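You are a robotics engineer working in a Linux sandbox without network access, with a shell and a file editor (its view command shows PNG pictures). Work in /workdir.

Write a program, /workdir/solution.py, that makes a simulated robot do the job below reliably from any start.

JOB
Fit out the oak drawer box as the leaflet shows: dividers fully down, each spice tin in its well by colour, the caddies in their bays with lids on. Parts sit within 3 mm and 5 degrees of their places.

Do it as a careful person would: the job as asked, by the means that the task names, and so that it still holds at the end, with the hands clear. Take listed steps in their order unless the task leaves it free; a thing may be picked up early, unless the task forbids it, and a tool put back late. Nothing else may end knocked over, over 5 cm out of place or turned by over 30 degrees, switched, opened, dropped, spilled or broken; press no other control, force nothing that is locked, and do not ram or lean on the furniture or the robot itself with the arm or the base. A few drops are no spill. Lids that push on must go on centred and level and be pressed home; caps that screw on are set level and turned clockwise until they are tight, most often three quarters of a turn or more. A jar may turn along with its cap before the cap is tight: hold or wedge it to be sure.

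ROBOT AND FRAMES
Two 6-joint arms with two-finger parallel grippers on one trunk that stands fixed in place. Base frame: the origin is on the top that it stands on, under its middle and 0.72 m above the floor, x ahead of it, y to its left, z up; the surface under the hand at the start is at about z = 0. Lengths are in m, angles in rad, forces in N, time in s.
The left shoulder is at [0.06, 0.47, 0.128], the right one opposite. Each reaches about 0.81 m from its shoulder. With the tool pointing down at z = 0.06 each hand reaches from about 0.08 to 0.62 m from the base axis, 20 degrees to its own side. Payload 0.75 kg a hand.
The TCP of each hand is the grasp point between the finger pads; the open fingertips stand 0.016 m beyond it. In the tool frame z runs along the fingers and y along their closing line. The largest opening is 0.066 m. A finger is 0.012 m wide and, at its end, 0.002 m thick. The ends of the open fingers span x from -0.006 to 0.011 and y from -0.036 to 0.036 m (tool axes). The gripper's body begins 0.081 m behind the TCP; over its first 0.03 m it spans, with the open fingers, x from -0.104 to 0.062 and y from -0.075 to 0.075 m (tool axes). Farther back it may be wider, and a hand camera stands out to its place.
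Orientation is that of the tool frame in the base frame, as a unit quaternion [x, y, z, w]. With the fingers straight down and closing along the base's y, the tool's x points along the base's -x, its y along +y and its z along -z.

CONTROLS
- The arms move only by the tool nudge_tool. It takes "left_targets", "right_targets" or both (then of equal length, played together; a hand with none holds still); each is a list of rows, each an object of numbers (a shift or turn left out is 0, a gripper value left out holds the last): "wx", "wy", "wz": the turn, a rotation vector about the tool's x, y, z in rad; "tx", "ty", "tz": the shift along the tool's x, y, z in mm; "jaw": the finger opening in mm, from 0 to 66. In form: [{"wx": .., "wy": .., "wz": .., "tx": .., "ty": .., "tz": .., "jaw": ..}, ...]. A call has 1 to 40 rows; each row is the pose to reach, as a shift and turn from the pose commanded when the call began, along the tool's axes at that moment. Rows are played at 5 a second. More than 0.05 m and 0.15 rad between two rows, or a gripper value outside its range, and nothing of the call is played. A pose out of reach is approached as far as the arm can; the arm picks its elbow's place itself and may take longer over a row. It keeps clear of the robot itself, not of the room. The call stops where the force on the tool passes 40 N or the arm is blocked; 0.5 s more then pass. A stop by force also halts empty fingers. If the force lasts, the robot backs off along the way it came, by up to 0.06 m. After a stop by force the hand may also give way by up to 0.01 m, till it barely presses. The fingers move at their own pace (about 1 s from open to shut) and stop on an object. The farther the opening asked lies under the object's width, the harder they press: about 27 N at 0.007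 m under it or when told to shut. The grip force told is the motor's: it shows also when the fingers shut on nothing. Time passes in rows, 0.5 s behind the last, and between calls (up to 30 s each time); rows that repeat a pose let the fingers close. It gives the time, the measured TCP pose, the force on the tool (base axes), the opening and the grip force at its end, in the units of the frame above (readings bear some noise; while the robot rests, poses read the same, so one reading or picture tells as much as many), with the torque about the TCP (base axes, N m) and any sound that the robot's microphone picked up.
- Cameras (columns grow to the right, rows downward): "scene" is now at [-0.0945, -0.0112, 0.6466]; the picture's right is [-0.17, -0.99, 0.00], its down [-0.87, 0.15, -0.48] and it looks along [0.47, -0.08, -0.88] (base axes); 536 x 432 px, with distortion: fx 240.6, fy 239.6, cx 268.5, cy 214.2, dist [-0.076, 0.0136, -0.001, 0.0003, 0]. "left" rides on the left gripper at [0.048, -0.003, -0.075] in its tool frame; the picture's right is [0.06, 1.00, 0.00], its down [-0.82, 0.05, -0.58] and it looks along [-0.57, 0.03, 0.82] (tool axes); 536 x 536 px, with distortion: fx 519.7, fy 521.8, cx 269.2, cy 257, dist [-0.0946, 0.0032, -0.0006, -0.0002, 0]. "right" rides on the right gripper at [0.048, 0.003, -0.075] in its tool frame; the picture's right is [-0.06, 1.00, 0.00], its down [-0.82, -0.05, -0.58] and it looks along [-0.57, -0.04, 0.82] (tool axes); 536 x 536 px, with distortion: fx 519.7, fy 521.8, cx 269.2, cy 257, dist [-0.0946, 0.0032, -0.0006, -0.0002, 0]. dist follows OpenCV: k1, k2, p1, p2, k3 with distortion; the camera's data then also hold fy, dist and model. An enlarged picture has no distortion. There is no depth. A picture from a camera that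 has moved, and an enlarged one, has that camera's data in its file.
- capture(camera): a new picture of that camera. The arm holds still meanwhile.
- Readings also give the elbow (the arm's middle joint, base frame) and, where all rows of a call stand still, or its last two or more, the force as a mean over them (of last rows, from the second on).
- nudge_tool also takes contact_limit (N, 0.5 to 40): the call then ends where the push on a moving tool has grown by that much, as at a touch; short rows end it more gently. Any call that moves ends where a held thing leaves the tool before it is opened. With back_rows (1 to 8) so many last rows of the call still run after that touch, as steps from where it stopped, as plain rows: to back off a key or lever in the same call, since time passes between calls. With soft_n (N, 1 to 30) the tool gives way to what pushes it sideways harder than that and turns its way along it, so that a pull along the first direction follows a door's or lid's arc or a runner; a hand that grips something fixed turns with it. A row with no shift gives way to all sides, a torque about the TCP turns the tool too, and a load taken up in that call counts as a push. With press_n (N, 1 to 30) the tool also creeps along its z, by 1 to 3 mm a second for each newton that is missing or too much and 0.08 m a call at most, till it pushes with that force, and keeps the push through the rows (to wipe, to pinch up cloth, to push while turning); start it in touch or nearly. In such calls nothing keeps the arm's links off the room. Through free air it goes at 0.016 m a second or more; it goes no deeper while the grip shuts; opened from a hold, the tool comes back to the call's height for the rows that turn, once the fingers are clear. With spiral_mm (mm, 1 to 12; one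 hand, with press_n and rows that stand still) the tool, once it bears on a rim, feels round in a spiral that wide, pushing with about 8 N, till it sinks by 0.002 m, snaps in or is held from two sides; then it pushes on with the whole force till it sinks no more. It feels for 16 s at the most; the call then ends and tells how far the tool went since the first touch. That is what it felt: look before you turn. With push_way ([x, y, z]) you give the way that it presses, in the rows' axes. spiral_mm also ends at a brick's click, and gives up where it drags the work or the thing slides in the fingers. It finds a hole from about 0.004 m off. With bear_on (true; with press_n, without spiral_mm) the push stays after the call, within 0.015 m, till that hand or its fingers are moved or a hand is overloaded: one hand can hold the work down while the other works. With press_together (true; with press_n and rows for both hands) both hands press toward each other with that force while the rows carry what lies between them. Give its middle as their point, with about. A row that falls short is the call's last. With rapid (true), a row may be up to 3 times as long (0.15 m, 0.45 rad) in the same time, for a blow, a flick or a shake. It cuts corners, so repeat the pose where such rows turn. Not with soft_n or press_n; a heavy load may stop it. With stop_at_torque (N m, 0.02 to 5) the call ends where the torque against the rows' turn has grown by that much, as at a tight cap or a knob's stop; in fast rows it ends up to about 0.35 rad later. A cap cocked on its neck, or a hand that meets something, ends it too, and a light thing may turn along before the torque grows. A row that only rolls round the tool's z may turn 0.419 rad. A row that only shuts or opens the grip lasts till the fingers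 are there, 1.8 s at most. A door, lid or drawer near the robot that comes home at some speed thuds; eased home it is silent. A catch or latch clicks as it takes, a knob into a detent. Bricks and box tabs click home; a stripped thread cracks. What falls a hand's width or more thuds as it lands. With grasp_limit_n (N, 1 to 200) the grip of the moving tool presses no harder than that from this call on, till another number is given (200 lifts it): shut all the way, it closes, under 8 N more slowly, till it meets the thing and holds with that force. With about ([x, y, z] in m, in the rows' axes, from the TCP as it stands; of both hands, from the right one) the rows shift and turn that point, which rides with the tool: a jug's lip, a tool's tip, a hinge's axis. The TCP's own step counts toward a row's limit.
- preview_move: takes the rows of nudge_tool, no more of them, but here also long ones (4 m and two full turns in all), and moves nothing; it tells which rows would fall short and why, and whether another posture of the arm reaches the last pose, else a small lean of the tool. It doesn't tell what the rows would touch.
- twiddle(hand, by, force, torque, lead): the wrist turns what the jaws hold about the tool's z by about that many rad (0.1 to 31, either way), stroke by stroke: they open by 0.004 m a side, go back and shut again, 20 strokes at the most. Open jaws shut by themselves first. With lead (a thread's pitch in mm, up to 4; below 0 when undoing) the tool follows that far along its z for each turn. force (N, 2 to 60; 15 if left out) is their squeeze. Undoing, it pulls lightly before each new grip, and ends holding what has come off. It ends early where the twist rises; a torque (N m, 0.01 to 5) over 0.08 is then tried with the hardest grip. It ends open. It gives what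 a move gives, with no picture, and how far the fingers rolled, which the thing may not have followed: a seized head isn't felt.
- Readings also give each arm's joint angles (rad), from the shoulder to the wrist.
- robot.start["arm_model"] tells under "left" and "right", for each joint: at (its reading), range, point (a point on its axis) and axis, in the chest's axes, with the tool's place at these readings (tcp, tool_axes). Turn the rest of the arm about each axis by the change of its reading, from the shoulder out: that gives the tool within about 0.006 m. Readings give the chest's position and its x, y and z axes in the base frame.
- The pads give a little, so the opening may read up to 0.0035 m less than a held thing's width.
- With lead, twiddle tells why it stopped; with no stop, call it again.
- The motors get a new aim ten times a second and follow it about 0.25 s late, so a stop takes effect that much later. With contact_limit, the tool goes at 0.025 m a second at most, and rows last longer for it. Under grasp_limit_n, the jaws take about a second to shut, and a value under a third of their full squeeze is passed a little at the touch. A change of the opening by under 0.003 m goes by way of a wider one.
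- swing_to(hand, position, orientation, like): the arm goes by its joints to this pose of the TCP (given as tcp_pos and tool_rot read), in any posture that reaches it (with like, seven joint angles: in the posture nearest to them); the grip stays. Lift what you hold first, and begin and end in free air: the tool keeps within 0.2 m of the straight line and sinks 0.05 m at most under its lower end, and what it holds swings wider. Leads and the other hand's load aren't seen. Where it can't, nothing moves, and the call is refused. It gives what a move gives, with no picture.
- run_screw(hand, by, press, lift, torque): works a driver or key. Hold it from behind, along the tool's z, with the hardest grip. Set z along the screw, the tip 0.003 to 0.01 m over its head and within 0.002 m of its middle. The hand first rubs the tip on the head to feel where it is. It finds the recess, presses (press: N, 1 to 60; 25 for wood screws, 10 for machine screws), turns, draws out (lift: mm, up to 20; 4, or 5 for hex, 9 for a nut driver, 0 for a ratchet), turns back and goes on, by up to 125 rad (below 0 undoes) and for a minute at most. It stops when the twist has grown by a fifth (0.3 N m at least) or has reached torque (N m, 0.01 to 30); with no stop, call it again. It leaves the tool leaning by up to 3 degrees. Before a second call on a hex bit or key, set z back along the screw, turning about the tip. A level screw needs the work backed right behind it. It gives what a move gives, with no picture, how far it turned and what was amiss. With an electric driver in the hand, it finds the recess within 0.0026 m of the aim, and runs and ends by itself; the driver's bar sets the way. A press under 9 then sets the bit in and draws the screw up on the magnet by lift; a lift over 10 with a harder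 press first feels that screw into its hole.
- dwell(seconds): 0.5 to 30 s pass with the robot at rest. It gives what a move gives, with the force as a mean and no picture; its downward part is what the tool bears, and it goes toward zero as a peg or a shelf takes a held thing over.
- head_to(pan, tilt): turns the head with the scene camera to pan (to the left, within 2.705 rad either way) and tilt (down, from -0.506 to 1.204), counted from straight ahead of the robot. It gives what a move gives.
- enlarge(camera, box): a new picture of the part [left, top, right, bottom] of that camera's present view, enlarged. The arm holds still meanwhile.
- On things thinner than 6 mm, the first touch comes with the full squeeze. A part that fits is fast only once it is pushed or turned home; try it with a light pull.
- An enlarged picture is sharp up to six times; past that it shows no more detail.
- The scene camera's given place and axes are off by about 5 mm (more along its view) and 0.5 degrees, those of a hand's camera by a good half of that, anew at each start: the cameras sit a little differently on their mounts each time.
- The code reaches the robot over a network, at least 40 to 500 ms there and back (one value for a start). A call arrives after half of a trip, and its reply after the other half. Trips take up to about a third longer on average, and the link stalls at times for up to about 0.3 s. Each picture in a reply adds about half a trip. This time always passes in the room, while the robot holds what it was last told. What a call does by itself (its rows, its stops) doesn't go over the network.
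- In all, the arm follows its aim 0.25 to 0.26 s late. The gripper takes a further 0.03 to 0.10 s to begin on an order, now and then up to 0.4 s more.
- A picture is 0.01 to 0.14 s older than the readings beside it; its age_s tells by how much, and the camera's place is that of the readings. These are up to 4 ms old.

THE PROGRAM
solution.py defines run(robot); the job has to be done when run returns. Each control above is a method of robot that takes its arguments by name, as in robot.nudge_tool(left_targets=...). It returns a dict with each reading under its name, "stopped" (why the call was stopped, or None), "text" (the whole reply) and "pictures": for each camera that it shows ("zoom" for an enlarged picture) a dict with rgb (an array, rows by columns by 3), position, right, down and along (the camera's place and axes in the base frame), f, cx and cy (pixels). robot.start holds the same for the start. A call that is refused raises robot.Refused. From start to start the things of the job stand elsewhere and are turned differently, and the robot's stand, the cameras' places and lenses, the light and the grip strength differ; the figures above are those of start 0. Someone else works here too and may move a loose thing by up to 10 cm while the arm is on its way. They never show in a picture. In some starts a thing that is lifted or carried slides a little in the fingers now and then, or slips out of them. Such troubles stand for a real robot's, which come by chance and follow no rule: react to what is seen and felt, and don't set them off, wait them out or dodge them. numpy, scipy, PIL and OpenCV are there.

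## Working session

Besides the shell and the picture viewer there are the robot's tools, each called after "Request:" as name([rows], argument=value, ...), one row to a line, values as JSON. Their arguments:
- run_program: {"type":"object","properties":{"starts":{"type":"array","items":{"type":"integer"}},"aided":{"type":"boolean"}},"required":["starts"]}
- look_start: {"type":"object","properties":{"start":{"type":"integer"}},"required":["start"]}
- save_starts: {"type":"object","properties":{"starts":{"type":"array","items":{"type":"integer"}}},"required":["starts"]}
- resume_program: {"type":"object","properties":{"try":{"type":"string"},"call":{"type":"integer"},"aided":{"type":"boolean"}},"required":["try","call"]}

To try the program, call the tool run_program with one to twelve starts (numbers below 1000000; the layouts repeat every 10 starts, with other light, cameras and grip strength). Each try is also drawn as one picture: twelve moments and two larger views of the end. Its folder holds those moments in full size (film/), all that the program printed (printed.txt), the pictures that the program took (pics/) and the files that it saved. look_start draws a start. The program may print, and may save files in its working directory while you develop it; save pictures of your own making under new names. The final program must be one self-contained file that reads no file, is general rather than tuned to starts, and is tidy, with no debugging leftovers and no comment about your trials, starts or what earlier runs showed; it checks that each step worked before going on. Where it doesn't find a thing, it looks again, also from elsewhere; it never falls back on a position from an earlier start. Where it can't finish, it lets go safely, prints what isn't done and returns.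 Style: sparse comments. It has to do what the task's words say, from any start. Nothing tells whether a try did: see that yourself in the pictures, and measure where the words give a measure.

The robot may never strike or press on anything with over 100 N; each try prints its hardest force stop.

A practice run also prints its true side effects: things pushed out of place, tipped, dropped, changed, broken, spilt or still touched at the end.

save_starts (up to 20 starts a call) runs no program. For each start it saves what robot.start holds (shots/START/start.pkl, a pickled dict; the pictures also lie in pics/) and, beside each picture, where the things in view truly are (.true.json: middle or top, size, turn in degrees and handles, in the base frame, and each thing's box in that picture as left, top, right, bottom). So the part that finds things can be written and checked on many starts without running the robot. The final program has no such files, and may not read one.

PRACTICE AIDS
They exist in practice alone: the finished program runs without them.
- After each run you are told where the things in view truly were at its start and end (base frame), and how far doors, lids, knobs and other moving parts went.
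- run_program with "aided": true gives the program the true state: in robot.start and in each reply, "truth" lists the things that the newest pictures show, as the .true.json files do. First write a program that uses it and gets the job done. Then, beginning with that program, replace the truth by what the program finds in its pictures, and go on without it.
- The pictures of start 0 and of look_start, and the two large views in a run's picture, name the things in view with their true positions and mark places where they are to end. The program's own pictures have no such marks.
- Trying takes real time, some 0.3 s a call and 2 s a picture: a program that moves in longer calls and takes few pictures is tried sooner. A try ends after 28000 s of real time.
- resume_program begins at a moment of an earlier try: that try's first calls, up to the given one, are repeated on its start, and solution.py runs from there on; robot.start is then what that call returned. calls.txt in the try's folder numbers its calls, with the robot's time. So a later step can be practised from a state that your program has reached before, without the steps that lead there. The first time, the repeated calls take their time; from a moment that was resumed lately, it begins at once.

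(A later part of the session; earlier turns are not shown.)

```bash
cd /workdir && cat src/f_world.py
```

```text
# ---------------------------------------------------------------- what is where

SNUG = -0.15 * MM
MAT = 2 * MM
# How a part can come to lie: turned by so many degrees about its long axis, or about its short one.
ROLLS = {"tin": (0, 90), "caddy": (0, 45, 90, 270), "lid": (0, 145, -145), "rack": (0,)}
PITCHES = {"caddy": (90, -90), "lid": (158, -158)}


def level(move, swivel, rise=0.0, tilt=0.0):
    return np.diag([move, move, rise, tilt, tilt, swivel]) ** 2


def pivoted(deviations, offset, axes):
    """Covariance of a pose that shifts along the axes and turns about a pivot, from which it lies at the offset."""
    x, y, z = offset
    A = np.kron(np.eye(2), axes)
    A[:3, 3:] = [[0, z, -y], [-z, 0, x], [y, -x, 0]] @ axes
    return A @ np.diag(np.square(deviations)) @ A.T


def tumbled(thing, scale=1.0):
    """Covariance of the pose of a thing that need not stand level."""
    T = thing.local
    deviations = np.array([3 * MM, 4 * MM, 3 * MM, 0.04, 0.15, 0.05]) * scale
    return pivoted(deviations, T[:3, 3] - corners(thing.shape, T).mean(0), T[:3, :3])


def standing(_):
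    return level(3 * MM, 0.07, 0.5 * MM)


def resting(shape, R):
    """The pose of a shape that is turned by R and lies on the worktop, centred on the origin."""
    return shift(*-corners(shape, R).mean(0)[:2], -edge_points(shape, R)[:, 2].min(initial=0)) @ R


def attitudes(kind):
    rolls, pitches = ROLLS.get(kind, range(0, 180, 30)), PITCHES.get(kind, ())
    return [resting(SHAPES[kind], R) for R in [ry(a * DEG) for a in rolls] + [rx(a * DEG) for a in pitches]]


def grounded(shape, T):
    """T kept above the worktop, or the pose next to it in which the shape lies flat there."""
    axis = T[:3, np.abs(T[2, :3]).argmax()]
    lean = np.cross(axis * np.sign(axis[2]), (0, 0, 1))
    angle, P = math.asin(np.linalg.norm(lean)), corners(shape, T)
    flat = shift(*P.mean(0)[:2]) @ resting(shape, pose(R=rot(lean / np.sinc(angle / math.pi)) @ T[:3, :3]))
    on_knob = shape is SHAPES["lid"] and T[2, 2] < 0
    if (P - corners(shape, flat))[:, 2].mean() < (5 if angle < 0.12 else 1) * MM and angle < 0.45 and not on_knob:
        return flat
    return shift(z=max(0.0, -edge_points(shape, T)[:, 2].min() - MM)) @ T


def about_middle(shape, R):
    middle = pose(corners(shape, np.eye(4)).mean(0))
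    return middle @ R @ inv(middle)


def flips(kind):
    """The turns that hardly change a part's outline."""
    half = [turn(axis, math.pi) for axis in (1, 0, 2)]
    if kind == "lid":
        return [np.eye(4), shift(z=16.4 * MM) @ half[0]]
    turns = {"caddy": [ry(a * DEG) for a in (90, 180, 270)], "tin": half[:1], "rack": []}.get(kind, half)
    return [about_middle(SHAPES[kind], R) for R in [np.eye(4)] + turns]


def core(shape):
    """Points well inside a solid."""
    lo, hi = corners(shape, np.eye(4))[[0, -1]]
    P = np.random.default_rng(0).uniform(lo, hi, (8000, 3))
    return P[shape.distance(P) < -2 * MM][:400]


class Thing:
    """Its pose is kept relative to what carries it: nothing, the box or a hand."""

    def __init__(self, name, kind, colour):
        self.name, self.kind, self.colour, self.shape = name, kind, colour, SHAPES[kind]
        self.parent = self.local = self.grasp = None
        self.origin = self.host = self.seat = None
        self.spread = level(0.7 * MM, 0.01, 0.3 * MM)
        self.done, self.stops, self.troubles, self.failures = False, 0, 0, 0
        self.missed = []
        self.last_seen = None  # while it is lost: its last pose and a scene picture from before
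        self.ways = []  # after a fall: each of its flips with the evidence for it

    def at(self, poses=()):
        T = poses[self.name] if self.name in poses else self.local
        return T if self.parent is None else self.parent.at(poses) @ T

    def place(self):
        """Where it belongs: at its seat in the box, the rack or a caddy."""
        return self.host.at() @ self.seat

    def ideal(self):
        """Its place if the rack or caddy that it belongs in sat dead centre too."""
        return self.host.ideal() @ self.seat if self.host else self.at()

    def put(self, T, parent=None):
        self.parent, self.local = parent, T if parent is None else inv(parent.at()) @ T


class World:
    def __init__(self, robot):
        self.robot = robot
        self.arms = [Arm(robot, side) for side in SHOULDER]
        self.box, self.stand = Thing("box", "box", "oak"), Thing("stand", "stand", "oak")
        self.dividers = [Thing(name, name.split()[0], "brown" if "dark" in name else "oak") for name in STAND_SLOTS]
        self.rack = Thing("rack", "rack", "brown")
        self.tins = [Thing(colour + " tin", "tin", colour) for colour in TIN_COLOURS]
        self.caddies = [Thing(f"caddy {i}", "caddy", "oak") for i in (1, 2, 3)]
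        self.lids = [Thing(f"lid {i}", "lid", "brown") for i in (1, 2, 3)]
        self.parts = self.dividers + [self.rack] + self.tins + self.caddies + self.lids
        self.fixtures = [(POLE, np.eye(4))] + [(ARM_BASE, shift(*p[:2])) for p in SHOULDER.values()]
        self.head = self.head_fix = self.tint = self.before = None
        self.refuted = []

    def things(self):
        known = [t for t in [self.box, self.stand] + self.parts if t.local is not None]
        return [t for t in known if t.parent is not self.box or self.box in known]

    def held(self, arm):
        return next((t for t in self.parts if t.parent is arm), None)

    def tallest(self):
        tops = [edge_points(t.shape, t.at())[:, 2].max() for t in self.things() if t.parent not in self.arms]
        return max(tops, default=0)

    def other(self, arm):
        return self.arms[1 - self.arms.index(arm)]

    def snapshot(self):
        picture = Picture(self.robot.capture(camera="scene")["pictures"]["scene"])
        picture.cam = self.head_fix @ picture.cam
        return picture

    def zoom(self, points):
        """An enlarged scene picture that shows the points."""
        picture = enlarged(self.robot, "scene", self.head, apply(inv(self.head.cam), points))
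        picture.cam = self.head_fix @ picture.cam
        self.tint = picture.tint = picture.tint if self.tint is None else self.tint
        return picture

    def layout(self, picture):
        """Lays out everything that the picture may show."""
        carrier, rest = picture.carrier, {arm.name: arm.at() for arm in self.arms}
        back = inv(rest[carrier.name] @ carrier.camera if carrier else picture.cam)
        near = []
        for thing in self.things():
            uv = picture.project(apply(back, corners(thing.shape, thing.at(rest), 0.02)))
            if (uv.max(0) > 0).all() and (uv.min(0) < (picture.width, picture.height)).all():
                near.append(thing)

        def lay_out(poses):
            poses = {**rest, **poses}
            back = inv(poses[carrier.name] @ carrier.camera if carrier else poses.get("head", picture.cam))
            out = [(t.name if t.name in poses or t is self.box or t.done else None, t.shape, back @ t.at(poses), SNUG)
                   for t in near]
            for arm in self.arms:
                for i, (shape, T) in enumerate(arm.solids(poses)[:2 if arm is carrier else 6]):
                    out.append((None, shape, back @ T, MM if i < 2 else 3 * MM))
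            return out + [(None, shape, back @ T, 0.0) for shape, T in self.fixtures[1:]]

        return picture, lay_out

    def fit(self, views, spreads, effort=1):
        """Fits the poses of the things and arms that have a spread; changes nothing yet."""
        unknowns = {x.name: Unknown(x.at() if x in self.arms else x.local, s) for x, s in spreads.items()}
        fit = Fit(unknowns, [self.layout(view) for view in views])
        if not (unknowns and fit.solve(effort)):
            return None
        for i, view in enumerate(views if len(views) > 1 else ()):
            arm, (count, share) = view.carrier, fit.support("box", i)
            if arm in spreads and not self.held(arm) and count > 100 and share < 0.75:
                alone = self.fit([view], {arm: spreads[arm] + level(3 * MM, 0.012, 3 * MM, 0.012)}, 6)
                if alone and alone.support("box")[1] > share + 0.12:
                    unknowns[arm.name].T = alone.poses[arm.name]
                    fit.solve(effort)
        return fit

    def accept(self, fit):
        for thing in self.things():
            thing.local = fit.poses.get(thing.name, thing.local)
        for arm in self.arms:
            if arm.name in fit.poses:
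                arm.learn(fit.poses[arm.name], fit.cov[arm.name])

    def neighbours(self, thing, T):
        loose = [t for t in self.parts if t.parent is None and t.local is not None and t is not thing]
        return sorted(loose, key=lambda t: apart(t.at(), T)[0])[:3]

    def surroundings(self, thing, T, views):
        """Spreads of what else has to be fitted to place a thing near T from these views."""
        return {**{v.carrier: v.carrier.spread() for v in views if v.carrier},
                **{t: t.spread for t in self.neighbours(thing, T)}}

    def best_pose(self, thing, views, seeds, spread, effort=1):
        """Moves the thing to the best fit that begins at any of the seeds; tells its quality."""
        best = 0.0, seeds[len(seeds) // 2]
        for thing.local in seeds:
            fit = self.fit(views, {thing: spread(thing)}, effort)
            if fit:
                count = fit.support(thing.name)[0]
                quality = (fit.quality(thing.name) * count + 20) / (count + 100)
                best = max(best, (quality, fit.poses[thing.name]), key=lambda x: x[0])
        thing.local = best[1]
        return best[0]

    def overview(self):
        self.tint = None
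        return [Overhead(self.zoom([(x, y, z) for x in (-0.03, 0.66) for y in ys for z in (0, 0.07)]))
                for ys in ((-0.3, 0.3), (0.14, 0.68), (-0.78, -0.18))]

    def guesses(self, maps, group, colour, step, count, change=None):
        """Likely poses where the picture has changed, or else beside the known things."""
        taken = [corners(t.shape, t.at(), 0.008) for t in self.things()]
        yaws = np.arange(0, 180, step) * DEG
        found, best = [], []
        for m in maps:
            chance = 0.6 + change.at(m.plane(0.02)) if change else m.outside(taken)
            found += m.candidates(group, colour, yaws, count, chance)
        for _, T in sorted(found, key=lambda x: -x[0]):
            if all(apart(T, B)[0] > 0.012 or apart(T, B)[1] > 0.3 for B, _ in best):
                best.append((T, best_map(maps, T).picture))
        return best[:count]

    def rate(self, thing, T, picture, spread=standing):
        """Fits a thing near the guess T and tells how well edges and colour bear that out."""
        thing.put(T)
        fit = self.fit([picture], {thing: spread(thing)})
        thing.local = None
        if fit is None:
            return 0.0, T
        T = fit.poses[thing.name]
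        tone = colour_match(picture, thing.shape, T, thing.colour)
        in_view = min(1.0, fit.support(thing.name)[0] / (0.025 * picture.focal[0]))
        return fit.quality(thing.name) * in_view * min(1.0, tone / 0.35) * self.trust(thing, T), T

    def trust(self, thing, T):
        """Less than 1 where a closer look has failed, far from where the thing was lost, or if a lid lies oddly."""
        far = (thing.last_seen is not None and math.dist(T[:2, 3], thing.last_seen[0][:2, 3]) > 0.22
               and thing.kind != "tin")
        doubts = sum(kind == thing.kind and apart(T, B)[0] < 5 * MM for kind, B in self.refuted)
        odd = (thing.kind == "lid" and T[2, 2] < -0.5
               and all((np.abs(T - rest)[2] > (0.12, 0.12, 0.12, 5 * MM)).any() for rest in attitudes("lid")))
        return 0.7 ** far * 0.75 ** odd * 0.9 ** doubts

    def find_box(self, maps):
        box, rated, before = self.box, [], self.box.local
        box.local = None
        for T, picture in self.guesses(maps[:1], [(box.shape, shift(z=MAT))], "oak", 2.5, 3):
            turns = [T @ rz(k * math.pi / 2) @ shift(z=MAT) for k in range(4)]
            front = [(x * MM, 139 * MM, 74 * MM) for x in range(-140, 141, 10)]
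            greens = [sample(picture.log, picture.project(apply(inv(picture.cam) @ B, front))) for B in turns]
            T = turns[int(np.argmax([(g[:, 1] - g[:, 0]).mean() for g in greens]))]
            box.put(T)
            fit = self.fit([picture], {box: level(10 * MM, 0.04, 6 * MM, 0.01)}, 3)
            if fit:
                rated.append((fit.support(box.name)[1], fit.poses[box.name]))
        T = max(rated, key=lambda x: x[0], default=(0, box.local))[1]
        box.put(shift(*T[:2, 3], MAT) @ rz(yaw_of(T)))
        picture = self.zoom(corners(box.shape, box.local, 0.01))
        fit = Fit({"head": Unknown(picture.cam, level(0, 0, 8 * MM, 0.01)),
                   "box": Unknown(box.local, level(6 * MM, 0.01))}, [self.layout(picture)])
        if not fit.solve(4) or fit.support("box")[1] < 0.5:
            box.local = before
            raise Trouble("the drawer box was not found")
        self.accept(fit)
        self.correct_head(fit.poses["head"] @ inv(picture.cam), maps)

    def correct_head(self, change, maps):
        self.head_fix = change @ self.head_fix
        for picture in [self.head] + [m.picture for m in maps]:
            picture.cam = change @ picture.cam
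        maps[:] = [Overhead(m.picture) for m in maps]

    def find_stand(self, maps):
        slots = {t: shift(STAND_SLOTS[t.name] * MM, 0, 6 * MM) for t in self.dividers}
        slots[self.stand] = np.eye(4)
        rated = []
        for guess, picture in self.guesses(maps[:1], [(t.shape, slots[t]) for t in self.dividers], "oak", 3, 6):
            back = inv(picture.cam)
            fit = Fit({"all": Unknown(guess, level(6 * MM, 0.03))},
                      [(picture, lambda p: [("all", t.shape, back @ p["all"] @ T, SNUG) for t, T in slots.items()])])
            if fit.solve(1):
                for T in (fit.poses["all"], fit.poses["all"] @ rz(math.pi)):
                    tones = [colour_match(picture, t.shape, T @ slots[t], t.colour) for t in self.dividers]
                    rated.append((fit.support()[1] + 0.5 * min(tones), T))
        score, T = max(rated, key=lambda x: x[0], default=(0, None))
        if score < 0.55:
            raise Trouble("the dividers were not found")
        for thing, slot in slots.items():
            thing.put(T @ slot)

    def find_loose(self, maps, things):
        """Finds like things that stand upright on the worktop."""
        first = things[0]
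        step = {"tin": 180, "rack": 4}.get(first.kind, 7.5)
        guesses = self.guesses(maps, [(first.shape, np.eye(4))], first.colour, step, 4 * len(things) + (step < 180) * 6)
        rated = sorted((self.rate(first, T, picture) for T, picture in guesses), key=lambda x: -x[0])
        missing = list(things)
        for score, T in rated:
            if missing and all(t.local is None or apart(T, t.local)[0] > 0.05 for t in things):
                if not maps[0].picture.carrier:
                    score, T = self.rate(first, T, self.zoom(corners(first.shape, T, 0.025)))
                if score > 0.42:
                    missing.pop().put(T)

    def find_missing(self, maps):
        for things in [[t] for t in self.tins] + [[self.rack], self.caddies, self.lids]:
            missing = [t for t in things if t.local is None]
            if missing:
                self.find_loose(maps, missing)
        for arm in self.arms:
            outermost = max(t.at()[1, 3] * arm.outward for t in self.things())
            arm.side_limit = max(arm.side_limit, outermost + 0.08)

    def survey(self):
        self.robot.head_to(pan=-0.08, tilt=1.02)
        self.head_fix = np.eye(4)
        self.head = self.before = self.snapshot()
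        maps = self.overview()
        self.find_box(maps)
        self.find_stand(maps)
        self.find_missing(maps)

    def glance(self, thing, picture):
        """Whether a picture shows the thing where it is thought to be."""
        fit = self.fit([picture], {thing: level(1.5 * MM, 0.02)}, 0)
        if fit is None or fit.support(thing.name)[0] < 10:
            return True
        return fit.quality(thing.name) > 0.35 and colour_match(picture, thing.shape, thing.at(), thing.colour) > 0.25

    def views(self, area):
        """Pictures of an area from the scene camera and from each hand that faces it."""
        facing = [arm for arm in self.arms
                  if arm.wide.inside(arm.wide.project(apply(inv(arm.at() @ arm.camera), area.mean(0))))]
        return [self.zoom(area)] + [arm.picture(area) for arm in facing]

    def overlap(self, thing, T):
        """The share of a thing at T that would be inside others."""
        P = apply(T, core(thing.shape))
        solids = [(t.shape, t.at()) for t in self.things() if t is not thing] + self.fixtures
        return np.any([shape.distance(apply(inv(S), P)) < 0 for shape, S in solids], 0).mean()

    def landed(self, thing, T):
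        """The lowest pose with room for the thing on the scene camera's line of sight to T."""
        sight = self.head.cam[:3, 3] - corners(thing.shape, T).mean(0)
        poses = (pose(sight / sight[2] * z * MM) @ T for z in range(0, 76, 3))
        return next((B for B in poses if self.overlap(thing, B) < 0.015), T)

    def explain_away(self, picture):
        """Lets the edges of the known things count for little."""
        solids = [item[1:] for item in self.layout(picture)[1]({})]
        for shape, T, _ in solids:
            for u, v in visible_edges(picture, shape, T, solids, 2)[1] if shape in SHAPES.values() else ():
                cv2.circle(picture.weight, (round(u), round(v)), 2, 0.35, -1)
        return picture

    def evidence(self, thing, picture, poses):
        """How strongly the picture's edges speak for a fitted pose."""
        items = self.layout(picture)[1](poses)
        for T in (T for name, _, T, _ in items if name == thing.name):
            _, uv, tangent, _ = visible_edges(picture, CLOSE_UP[thing.kind], T, [item[1:] for item in items], 2)
            if len(uv):
                _, miss, plain = edge_table(picture, uv, tangent, 4)
                return (plain[:, 5] / (1 + (miss[:, 5] / 1.8) ** 2) - 0.3).sum()
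        return 0.0

    def tell_way_up(self, thing, views):
        """Weighs a fallen thing's flips against each other and takes the likeliest."""
        T, outlines, fitted = thing.local, [], []
        for F, _ in thing.ways:
            thing.local = T @ F
            fit = self.fit(views, {thing: tumbled(thing, 0.4), **self.surroundings(thing, thing.at(), views)}, 2)
            outlines.append((fit.poses, fit.poses[thing.name] @ inv(F)) if fit else ({}, T))
        for way in thing.ways:
            votes = [sum(self.evidence(thing, view, {**poses, thing.name: B @ way[0]}) for view in views)
                     for poses, B in outlines]
            way[1] = 0.8 * way[1] + max(votes)
            fitted.append(outlines[int(np.argmax(votes))][1] @ way[0])
        best = int(np.argmax([votes for _, votes in thing.ways]))
        thing.local = fitted[best]
        thing.put(grounded(thing.shape, thing.at()), thing.parent)
        thing.ways = [[inv(thing.ways[best][0]) @ F, votes] for F, votes in thing.ways[best:] + thing.ways[:best]]

    def fallen_guesses(self, thing, last, maps, change):
        shape = thing.shape
        maps = [Overhead(self.explain_away(m.picture)) for m in maps]
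        step = 3 if thing in self.dividers + [self.rack] else 9
        seeds = [shift(z=min(0.0, z * MM - last[2, 3])) @ last for z in (21, 6, 32, 50, 62)]
        for rest in attitudes(thing.kind):
            guesses = self.guesses(maps, [(shape, rest)], thing.colour, step, 4, change)
            seeds += [self.landed(thing, T @ rest) for T, _ in guesses]
        rated = [self.rate(thing, T, best_map(maps, T).picture, tumbled) for T in seeds]
        rated = [(score + 0.2 * change.at(apply(T, core(shape))).mean(), T)
                 for score, T in rated if self.overlap(thing, T) < 0.1]
        best = [T for _, T in sorted(rated, key=lambda x: -x[0])]
        return best[:1] + seeds[:1] + [thing.origin] * (thing.origin is not None) + best[1:8]

    def inspect(self, thing, seeds, change):
        """Looks closely at guesses that lie near each other; gives the best score and its pose."""
        thing.local = None
        views = self.views(corners(thing.shape, seeds[0], 0.05))
        fit = self.fit(views, self.surroundings(thing, seeds[0], views), 2)
        if fit and fit.support()[1] > 0.55:
            self.accept(fit)
        views = [self.explain_away(view) for view in views]

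        def scored(seed):
            score = self.best_pose(thing, views, [seed @ F for F in flips(thing.kind)], tumbled, 3)
            T = thing.local
            score *= min(1.0, colour_match(views[0], thing.shape, T, thing.colour) / 0.2) * self.trust(thing, T)
            back = any(B is not None and math.dist(*[corners(thing.shape, C).mean(0) for C in (B, T)]) < near
                       for B, near in ((thing.origin, 0.008), (thing.last_seen[0], 0.02)))
            askew = np.abs(T[2, :3]).max() < 0.99
            score += 0.15 * max(back, change.at(apply(T, core(thing.shape))).mean()) - 0.03 * askew
            return score * (self.overlap(thing, T) < 0.1), T

        best = max(map(scored, seeds), key=lambda x: x[0])
        if best[0] < 0.6:
            seeds = any_way_up([Overhead(view) for view in views], thing.shape, best[1] if best[0] > 0.35 else seeds[0])
            best = max([best, *map(scored, seeds)], key=lambda x: x[0])
        return best

    def find_fallen(self, thing, maps):
        """Finds a thing that may lie any way up, also on others."""
        last, before = thing.last_seen
        change = Change(before, self.snapshot())
        groups = {}
        for T in self.fallen_guesses(thing, last, maps, change):
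            middle = tuple(corners(thing.shape, T).mean(0))
            groups.setdefault(next((m for m in groups if math.dist(m, middle) < 0.045), middle), []).append(T)
        best = 0.42, None
        for seeds in list(groups.values())[:5]:
            if best[0] < 0.66:
                best = max(best, self.inspect(thing, seeds, change), key=lambda x: x[0])
        thing.local = best[1]

    def refresh(self, lost=None):
        """Looks over the worktop and finds again whatever has moved, above all the lost thing."""
        if lost:
            self.forget(lost)
        maps = self.overview()
        fit = self.fit([self.zoom(corners(self.box.shape, self.box.local, 0.01))], {self.box: level(3 * MM, 0.02)}, 2)
        if fit and fit.quality("box") > 0.45:
            self.accept(fit)
        else:
            self.find_box(maps)
        for thing in self.things():
            loose = thing in self.parts and thing.parent is None and thing not in self.dividers
            if loose and not self.glance(thing, best_map(maps, thing.at()).picture):
                self.forget(thing)
        self.find_missing(maps)
        for thing in (t for t in self.parts if t.last_seen):
            if thing.local is None:
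                self.find_fallen(thing, maps)
            if thing.local is not None:
                if thing is lost or thing.local[2, 2] < 0.95:
                    self.after_fall(thing, thing.last_seen[0])
                thing.last_seen = None

    def forget(self, thing):
        thing.last_seen = thing.at(), self.before
        thing.parent = thing.local = None

    def after_fall(self, thing, last):
        """Settles which way up a thing has come to lie; the less it would have had to turn, the likelier."""
        T, views = thing.local, self.views(corners(thing.shape, thing.local, 0.02))
        if thing.kind == "tin":
            thing.local = T @ rz(math.atan2(T[2, 1], T[2, 0]))
        if thing.kind == "lid":
            here = shift(*apply(T, (0, 0, 8 * MM))[:2]) @ rz(math.atan2(-T[0, 1], T[1, 1]))
            self.best_pose(thing, views, [T] + [here @ rest for rest in attitudes("lid")], tumbled, 3)
        axes = [1, 2] if thing in self.dividers else [2]
        thing.ways = [[F, 2.5 * np.sum(((thing.local @ F) * last)[:3, axes])] for F in flips(thing.kind)]
        self.tell_way_up(thing, views)
        if np.abs(apply(inv(self.box.at()), thing.local[:3, 3])[:2]).max() < 0.14:
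            thing.put(thing.local, self.box)
```

```bash
cd /workdir && cat src/d_find.py; sed -n 1,140p src/h_job.py
```

```text
# ---------------------------------------------------------------- finding things

CELL = 2 * MM
WORKTOP = np.array([[-0.08, -0.84], [0.76, 0.72]])


def likeness(log_rgb, colour):
    mean, spread = COLOURS[colour]
    c = np.stack([log_rgb[..., 0] - log_rgb[..., 1], log_rgb[..., 2] - log_rgb[..., 1], log_rgb.mean(-1)], -1)
    return np.exp(-0.5 * (((c - mean) / spread) ** 2).sum(-1))


class Overhead:
    """A picture redrawn from straight above for any height, so that shapes can be slid over it."""

    WAYS, PAD = 12, 120

    def __init__(self, picture):
        self.picture, self.eye = picture, picture.cam[:3, 3]
        w, h = picture.width, picture.height
        rays = picture.rays([(0, 0), (w, 0), (0, h), (w, h), (w / 2, h / 2)]) @ picture.cam[:3, :3].T
        feet = self.eye[:2] + rays[:, :2] * self.eye[2] / np.maximum(-rays[:, 2:], 0.05)
        self.low, high = np.maximum(feet.min(0), WORKTOP[0]), np.minimum(feet.max(0), WORKTOP[1])
        self.middle = np.clip(feet[-1], self.low, high)
        self.grid = np.stack(np.meshgrid(*[np.arange(a, b, CELL) for a, b in zip(self.low, high)]), -1)
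        self.layers = {}

    def plane(self, z):
        return np.dstack([self.grid, np.full(self.grid.shape[:2], z)])

    def colours(self, z):
        uv = self.picture.project(apply(inv(self.picture.cam), self.plane(z)))
        seen = self.picture.inside(uv) * sample(self.picture.weight, uv)
        return sample(self.picture.log, uv) - self.picture.tint, seen

    def layer(self, z):
        """For each direction, a padded map of how plain (0 to 255) an edge runs that way."""
        if z not in self.layers:
            view, seen = self.colours(z)
            vivid = view + 1.5 * (view - view.mean(-1, keepdims=True))
            gx, gy = [cv2.Sobel(vivid, cv2.CV_32F, i, 1 - i, scale=0.25) for i in (1, 0)]
            power = (gx * gx + gy * gy).mean(-1)
            plain = seen * power / (cv2.dilate(power, np.ones((3, 3), np.uint8)) + 0.08 ** 2)
            across = np.arctan2((2 * gx * gy).mean(-1), (gx * gx - gy * gy).mean(-1))
            maps = []
            for k in range(self.WAYS):
                m = (plain * np.maximum(-np.cos(across - 2 * math.pi * k / self.WAYS), 0) ** 3).astype(np.float32)
                m = 0.3 * m + 0.7 * cv2.dilate(m, np.ones((3, 3), np.uint8))
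                maps.append(np.pad(np.rint(255 * m).astype(np.uint8), self.PAD))
            self.layers[z] = maps
        return self.layers[z]

    def outside(self, outlines):
        free = np.ones(self.grid.shape[:2], np.float32)
        for outline in outlines:
            cv2.fillConvexPoly(free, cv2.convexHull(np.rint((outline[:, :2] - self.low) / CELL).astype(np.int32)), 0.0)
        return free

    def stamp(self, group):
        """Some visible level edge points of a group of (shape, pose), in order round it: height, cell, direction."""
        here = shift(*self.middle)
        found = []
        for shape, T in group:
            eye = apply(inv(here @ T), self.eye)
            P, along, _ = shape.edges(eye)
            keep = np.flatnonzero(np.abs(along @ T[2, :3]) < 0.5)[::1 + len(P) // 400]
            keep = keep[~shape.hides(eye, P[keep])]
            found.append(np.c_[apply(T, P[keep]), along[keep] @ T[:2, :3].T])
        E = np.concatenate(found)
        heights, counts = np.unique(np.rint(E[:, 2] / 0.006) * 0.006, return_counts=True)
        levels = heights[np.argsort(-counts)[:2]]
        E = E[np.argsort(np.arctan2(E[:, 1], E[:, 0]))][np.linspace(0, len(E) - 1, 80).astype(int)]
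        z = levels[np.abs(E[:, 2:3] - levels).argmin(1)]
        sight = E[:, :3] + here[:3, 3] - self.eye
        cells = np.rint((E[:, :2] + sight[:, :2] * ((z - E[:, 2]) / sight[:, 2])[:, None]) / CELL).astype(int)
        ways = np.rint(np.arctan2(E[:, 4], E[:, 3]) / math.pi * self.WAYS).astype(int) % self.WAYS
        return z, np.clip(cells + self.PAD, 0, 2 * self.PAD), ways

    def candidates(self, group, colour, yaws, count, chance):
        """The likeliest poses of the group among the given turns and all shifts; chance weighs the places."""
        h, w = self.grid.shape[:2]
        best, best_yaw = np.zeros((2, h, w))
        for a in yaws:
            sides = np.zeros((5, h, w), np.uint16)
            heights, cells, ways = self.stamp([(s, rz(a) @ T) for s, T in group])
            for i, (z, (x, y), way) in enumerate(zip(heights, cells, ways)):
                sides[i // 16] += self.layer(z)[way][y:y + h, x:x + w]
            score = (0.14 * sides.sum(0, dtype=np.uint16) + 0.3 * sides.min(0)) / (16 * 255)
            best_yaw[score > best] = a
            best = np.maximum(best, score)
        tone = cv2.blur(likeness(self.colours(0.8 * heights.max())[0], colour), (17, 17))
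        if colour == "oak":
            tone = cv2.dilate(tone, np.ones((21, 21), np.uint8))  # the hollow parts are dark inside
        best = np.ascontiguousarray(best * np.minimum(0.15 + tone, 0.6) / 0.6 * chance)
        out = []
        for _ in range(count):
            row, column = np.unravel_index(best.argmax(), best.shape)
            out.append((best[row, column], shift(*self.grid[row, column]) @ rz(best_yaw[row, column])))
            cv2.circle(best, (int(column), int(row)), 9, 0.0, -1)
        return out

    def cells(self, P, z):
        """Where the sight lines to points cross the padded map of height z."""
        sight = P - self.eye
        return (P[..., :2] + sight[..., :2] * (z - P[..., 2:]) / sight[..., 2:] - self.low) / CELL + self.PAD

    def agreement(self, shape, T, shifts, blur, z=0.05):
        """How well the edges bear out a shape at any pose T, for each of the shifts."""
        if (z, blur) not in self.layers:
            kernel = np.ones((blur, blur), np.uint8)
            self.layers[z, blur] = np.array([cv2.GaussianBlur(cv2.dilate(m, kernel), (0, 0), blur / 2.5)
                                             for m in self.layer(z)])
        edges, eye = self.layers[z, blur], apply(inv(T), self.eye)
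        P, along, _ = shape.edges(eye)
        keep = np.arange(0, len(P), 1 + len(P) // 70)
        keep = keep[~shape.hides(eye, P[keep])]
        a, b = [self.cells(apply(T, P[keep] + k * along[keep]), z) for k in (0, MM)]
        ways = np.rint(np.arctan2(*(b - a).T[::-1]) / math.pi * self.WAYS) % self.WAYS
        middle, strides = apply(T, P.mean(0)), (1, edges.shape[2])
        moves = np.rint(self.cells(middle + shifts, z) - self.cells(middle, z)) @ strides
        moves, back = np.unique(moves, return_inverse=True)
        index = (np.rint(a) @ strides + ways * edges[0].size)[:, None] + moves
        return edges.take(index.astype(int), mode="clip").mean(0)[back]


def any_way_up(maps, shape, T):
    """The likeliest poses of a shape near T however it is tilted, from coarse to fine."""
    rng, P = np.random.default_rng(0), corners(shape, np.eye(4))
    centre = pose(P.mean(0))
    slim = np.ptp(P[:, 1]) > 0.15
    wide, narrow = np.array([(0.2, 0.7, 0.2), (0.05, 0.2, 0.05)] if slim else [2.0, 0.13])
    best = [T @ centre]
    rounds = (1500, wide, 9, 5, 3, 40), (12, narrow, 2, 4, 2, 15), (14, narrow / 2, 2, 2, 1, 4)
    for tries, turns, reach, step, blur, keep in rounds:
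        shifts = (np.indices([2 * reach + 1] * 3).reshape(3, -1).T - reach) * step * MM
        rated = []
        for B in best:
            tried = []
            for i in range(tries):
                C = B @ pose(R=rot(rng.normal(size=3) * turns * (i > 0)))
                score = sum(m.agreement(shape, C @ inv(centre), shifts, blur) for m in maps)
                score[apply(C @ inv(centre), P)[:, 2].min() + shifts[:, 2] < -0.012] = 0
                tried.append((score.max(), pose(shifts[score.argmax()]) @ C))
            rated += sorted(tried, key=lambda x: -x[0])[:keep if len(best) == 1 else 1]
        best = [C for _, C in sorted(rated, key=lambda x: -x[0])[:keep]]
    return [C @ inv(centre) for C in best]


class Change:
    """Where two pictures from the same camera differ."""

    def __init__(self, before, after):
        self.picture = after
        difference = after.log - before.log
        difference = np.abs(difference - np.median(difference.reshape(-1, 3), 0)).max(2)
        self.changed = cv2.blur((difference > 0.06).astype(np.float32), (5, 5))

    def at(self, P):
        return np.minimum(1.0, 1.3 * sample(self.changed, self.picture.project(apply(inv(self.picture.cam), P))))


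def best_map(maps, T):
    return min(maps, key=lambda m: np.abs(m.picture.project(apply(inv(m.picture.cam), T[:3, 3]))
                                          / (m.picture.width, m.picture.height) - 0.5).max())


def colour_match(picture, shape, T, colour):
    """How much of the shape's visible area has the colour."""
    back = inv(picture.cam)
    outline = picture.project(apply(back @ T, shape.edges(apply(inv(T), picture.cam[:3, 3]))[0]))
    lo, hi = outline.min(0), outline.max(0)
    uv = np.stack(np.meshgrid(np.linspace(lo[0], hi[0], 30), np.linspace(lo[1], hi[1], 30)), -1).reshape(-1, 2)
    uv = uv[picture.inside(uv)]
    if len(uv):
        far = picture.rays(uv) * 2
        uv = uv[~unhidden(far, [(shape, back @ T, -MM)])]
    return float(likeness(sample(picture.log, uv) - picture.tint, colour).mean()) if len(uv) > 10 else 0.0


# ---------------------------------------------------------------- paths

def eased(rows):
    s = np.arange(1, rows + 1) / rows
    return 0.5 * s + 0.25 * (1 - np.cos(math.pi * s))


def line(A, B, step=0.02):
    d = gap(B, A)
    rows = math.ceil(max(np.linalg.norm(d[:3]) / step, np.linalg.norm(d[3:]) / 0.07, 1e-6))
    return [moved(A, d * s) for s in eased(rows)]


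def arc(arm, A, B):
    """A level swing about the shoulder that turns the tool the way its wrist allows."""
    qa, qb = arm.joints(A), arm.joints(B)
    if qa is None or qb is None:
        raise Trouble(f"out of the {arm.name} arm's reach")
    yaw = qb[0] - qa[0] - qb[5] + qa[5]
    yaw += wrap(yaw_of(B @ inv(A)) - yaw)
    tilt = rotvec((rz(-yaw) @ B @ inv(A))[:3, :3])
    wrists = [T[:3, 3] - HAND * T[:3, 2] - SHOULDER[arm.name] for T in (A, B)]
    a, b = [np.array([math.hypot(w[0], w[1]), math.atan2(w[1], w[0]), T[2, 3]]) for w, T in zip(wrists, (A, B))]

    def at(s):
        r, bearing, z = a + (b - a) * s
        R = rz(yaw * s)[:3, :3] @ rot(tilt * s) @ A[:3, :3]
        p = SHOULDER[arm.name] + (r * math.cos(bearing), r * math.sin(bearing), 0) + HAND * R[:, 2]
        return pose((p[0], p[1], z), R)

    steps = np.array([apart(at(s), at(s + 0.1)) for s in np.arange(10) / 10]).max(0) * 10
    return [at(s) for s in eased(max(1, math.ceil(max(steps / (0.022, 0.085)))))]


def inboard(arm, H, allowed=0.0):
    return shift(y=-arm.outward * max(0.0, jutting(arm, H) - allowed)) @ H


def off_pole(arm, H, points):
    """H, shifted forward until the points pass the head's pole with room to spare."""
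    x, y, _ = apply(H, points).T
    return shift(max(0.0, (0.1 - np.hypot(np.maximum(0.0, y * arm.outward), 0.05) - x).max())) @ H


def leaned(arm, H, angle):
    """H, turned about the fingertips so that the wrist comes nearer to the shoulder."""
    tip = apply(H, (PAD_X, 0, TIP))
    axis = np.cross(tip - SHOULDER[arm.name], (0, 0, 1))
    return pose(tip, rot(axis / np.linalg.norm(axis) * angle)) @ pose(-tip) @ H


def off_base(thing):
    """The shift that frees a part which lies against an arm's base."""
    for p in SHOULDER.values():
        T = shift(*-p[:2]) @ thing.at()
        if KEEP_OUT.distance(edge_points(thing.shape, T)).min() < 0:
            return shift(*T[:2, 3] / np.linalg.norm(T[:2, 3]) * 9 * MM, 2 * MM)
    return np.eye(4)


def hinged(spread, thing):
    """Covariance of a held thing's pose from deviations about the fingertips."""
    return pivoted(spread, thing.local[:3, 3] - (PAD_X, 0, 0.6 * TIP), np.eye(3))


# A part goes in by stages, each past a gate: the height (mm) at which it could catch on an edge.
# Waypoints are offsets from its place in the box's axes: x, y, z in mm and a tilt in degrees.
# It passes one edge with room to spare, then leans on that side to pass the opposite one.
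Stage = namedtuple("Stage", "gate waypoints look")


def stages(thing):
    kind = thing.kind
    if kind in ("dark", "cross"):
        k = 1 if thing.grasp.T[1, 3] > -5 * MM else -1
        route = [Stage(54, [(0, 1.2 * k, 61.2, 2.2 * k), (0, 1.2 * k, 53.5, 2.2 * k), (0, -1.8 * k, 53, 2.2 * k),
                            (0, -1.8 * k, 46, 1.0 * k)], True)]
        route += [Stage(19.5, [(0, 0, 22, 0), (0, 0, 14, 0)], False)] * (kind == "cross")
    elif kind == "twin":
        route = [Stage(54, [(1.5, 0, 56.5, 0), (1.5, 0, 49, 0)], True),
                 Stage(40, [(-1.8, 0, 42.5, 0), (-1.8, 0, 35, 0)], True)]
    elif kind == "rack":
        route = [Stage(54, [(-3, 2.5, 62, 2.2), (-3, 2.5, 53.5, 2.2), (-3, -2.5, 53, 2.2), (-3, -2.5, 47, 0.5)], False),
                 Stage(40, [(3, 0, 43, 0), (3, 0, 34, 0)], True)]
    elif kind == "caddy":
        x = 3 * (thing.seat[0, 3] < GROOVES[0] * MM)
        route = [Stage(54, [(x, -3, 58, 0), (x, -3, 47, 0)], False),
                 Stage(40, [(-x, 2.8, 43, 0), (-x, 2.8, 34, 0)], False)]
    elif kind == "tin":
        route = [Stage(22, [(0, 0, 24.5, 0), (0, 0, 17, 0)], False)]
    else:
        route = [Stage(6, [(0, 0, 8.5, 0), (0, 0, 1.5, 0)], True)]
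    return route


# ---------------------------------------------------------------- the job

FINGERTIP = np.array([[0, 0, TIP]])
IN_HAND = np.array([2 * MM, 0.5 * MM, 1.5 * MM, 0.02, 0.04, 0.02])
PECKS = [(0, 0)] * 3 + [(0.9, 0.9), (-0.9, -0.9), (0.9, -0.9), (-0.9, 0.9)]


class Job:
    def __init__(self, robot):
        self.world = World(robot)
        self.box = self.world.box

    def travel(self, arm, B, jaw=None, rest=2):
        """Up to cruising height, across, and down to B."""
        held = self.world.held(arm)
        low = np.r_[corners(held.shape, held.local) if held else FINGERTIP, BODY_POINTS]
        bulk = np.r_[edge_points(held.shape, held.local) if held else low, hand_points(arm.width)]
        A = arm.at()
        clear = off_base(held) @ A if held else A
        height = np.clip(self.world.tallest() + 0.012, CRUISE - 0.01, CRUISE + 0.04)
        up, over = [raised(T, max(0.0, height - apply(T, low)[:, 2].min())) for T in (clear, B)]
        if arm.joints(up) is None:
            up = next((H for H in (leaned(arm, up, a * DEG) for a in range(4, 30, 4)) if strain(arm, H) < math.inf), up)
        allowed = max(jutting(arm, A), jutting(arm, B))
        via = [off_pole(arm, inboard(arm, H, allowed), bulk) for H in arc(arm, up, over)[:-1]]
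        across = [H for P, Q in zip([up] + via, via + [over]) for H in (line(P, Q) if apart(P, Q)[0] > 0.032 else [Q])]
        lift = [clear] * (apart(A, clear)[0] > MM).item() + line(clear, up, 0.012)
        arm.follow(lift + across + line(over, B, 0.012), jaw, rest, rest == 2)

    def park(self, arm):
        """Out of the way, with the hand camera on the box."""
        p = np.array([0.24, SHOULDER[arm.name][1], 0.27])
        bearing = math.atan2(*(self.box.at()[:3, 3] - p)[1::-1])
        H = shift(*p) @ rz(bearing) @ DOWN @ ry(-0.35)
        if max(apart(arm.at(), H)) > 0.05:
            self.travel(arm, H, rest=1)
        if arm.jaw < OPEN and not self.world.held(arm):
            arm.grip(OPEN, 2)

    def vantage(self, arm, swivel, pitch):
        """An easy pose from which the hand camera faces the box, or None."""
        centre = self.box.at()[:3, 3] + (0, 0, 0.03)
        bearing = math.atan2(*(centre - SHOULDER[arm.name])[1::-1])
```

```bash
cd /workdir && head -60 runs/050_start754/calls.txt | tr '\n' ';'; ls runs/050_start754/pics | grep png | head -50 | tr '\n' ' '; ls tmp/*.py | tail -40 | tr '\n' ' '; ls -t tmp/*.py | head
```

```text
1 1.5 s swing_to;2 3.0 s swing_to;3 4.1 s head_to;4 4.1 s capture;5 4.3 s enlarge;6 4.4 s enlarge;7 4.5 s enlarge;8 6.0 s enlarge;9 8.0 s enlarge;10 8.3 s enlarge;11 8.6 s enlarge;12 9.0 s enlarge;13 9.4 s enlarge;14 11.0 s enlarge;15 12.4 s enlarge;16 12.5 s enlarge;17 12.7 s enlarge;18 14.2 s enlarge;19 14.4 s enlarge;20 14.5 s enlarge;21 14.7 s enlarge;22 14.8 s enlarge;23 14.9 s enlarge;24 15.1 s enlarge;25 15.2 s enlarge;26 15.3 s enlarge;27 15.5 s enlarge;28 15.6 s enlarge;29 15.8 s enlarge;30 15.9 s enlarge;31 24.6 s nudge_tool;32 25.4 s nudge_tool;33 26.1 s swing_to;34 26.2 s capture;35 29.4 s nudge_tool;36 30.2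 s swing_to;37 30.3 s capture;38 33.5 s nudge_tool;39 34.3 s swing_to;40 34.4 s capture;41 36.4 s nudge_tool;42 45.0 s nudge_tool;43 46.8 s nudge_tool;44 48.5 s nudge_tool;45 48.6 s capture;46 54.7 s nudge_tool;47 55.5 s swing_to;48 55.5 s capture;49 58.8 s nudge_tool;50 59.5 s swing_to;51 59.6 s capture;52 62.8 s nudge_tool;53 63.6 s swing_to;54 63.6 s capture;55 65.7 s nudge_tool;56 71.3 s nudge_tool;57 73.1 s nudge_tool;58 73.2 s capture;59 80.2 s nudge_tool;60 81.0 s swing_to;000_left.png 000_right.png 000_scene.png 004_scene.png 005_zoom.png 006_zoom.png 007_zoom.png 008_zoom.png 009_zoom.png 010_zoom.png 011_zoom.png 012_zoom.png 013_zoom.png 015_zoom.png 016_zoom.png 017_zoom.png 018_zoom.png 019_zoom.png 020_zoom.png 021_zoom.png 023_zoom.png 024_zoom.png 025_zoom.png 026_zoom.png 027_zoom.png 028_zoom.png 029_zoom.png 030_zoom.png 031_zoom.png 032_zoom.png 037_left.png 041_left.png 044_left.png 051_left.png 055_right.png 058_right.png 062_right.png 067_right.png 071_left.png 072_zoom.png 073_zoom.png 074_zoom.png 075_zoom.png 076_zoom.png 077_zoom.png 078_zoom.png 079_zoom.png 080_zoom.png 081_zoom.png 082_zoom.png tmp/t41.py tmp/t42.py tmp/t43.py tmp/t44.py tmp/t45.py tmp/t46.py tmp/t5.py tmp/t50.py tmp/t51.py tmp/t52.py tmp/t6.py tmp/t60.py tmp/t61.py tmp/t62.py tmp/t63.py tmp/t7.py tmp/t70.py tmp/t71.py tmp/t72.py tmp/t73.py tmp/t74.py tmp/t75.py tmp/t76.py tmp/t77.py tmp/t78.py tmp/t79.py tmp/t8.py tmp/t80.py tmp/t81.py tmp/t82.py tmp/t83.py tmp/t84.py tmp/t85.py tmp/t9.py tmp/t90.py tmp/t91.py tmp/t92.py tmp/v9_before_wrap.py tmp/wrap.py tmp/x1.py tmp/solution_v13.py
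tmp/t92.py
tmp/t91.py
tmp/t90.py
tmp/solution_v12.py
tmp/t85.py
tmp/t84.py
tmp/t83.py
tmp/t82.py
tmp/solution_v11.py
```

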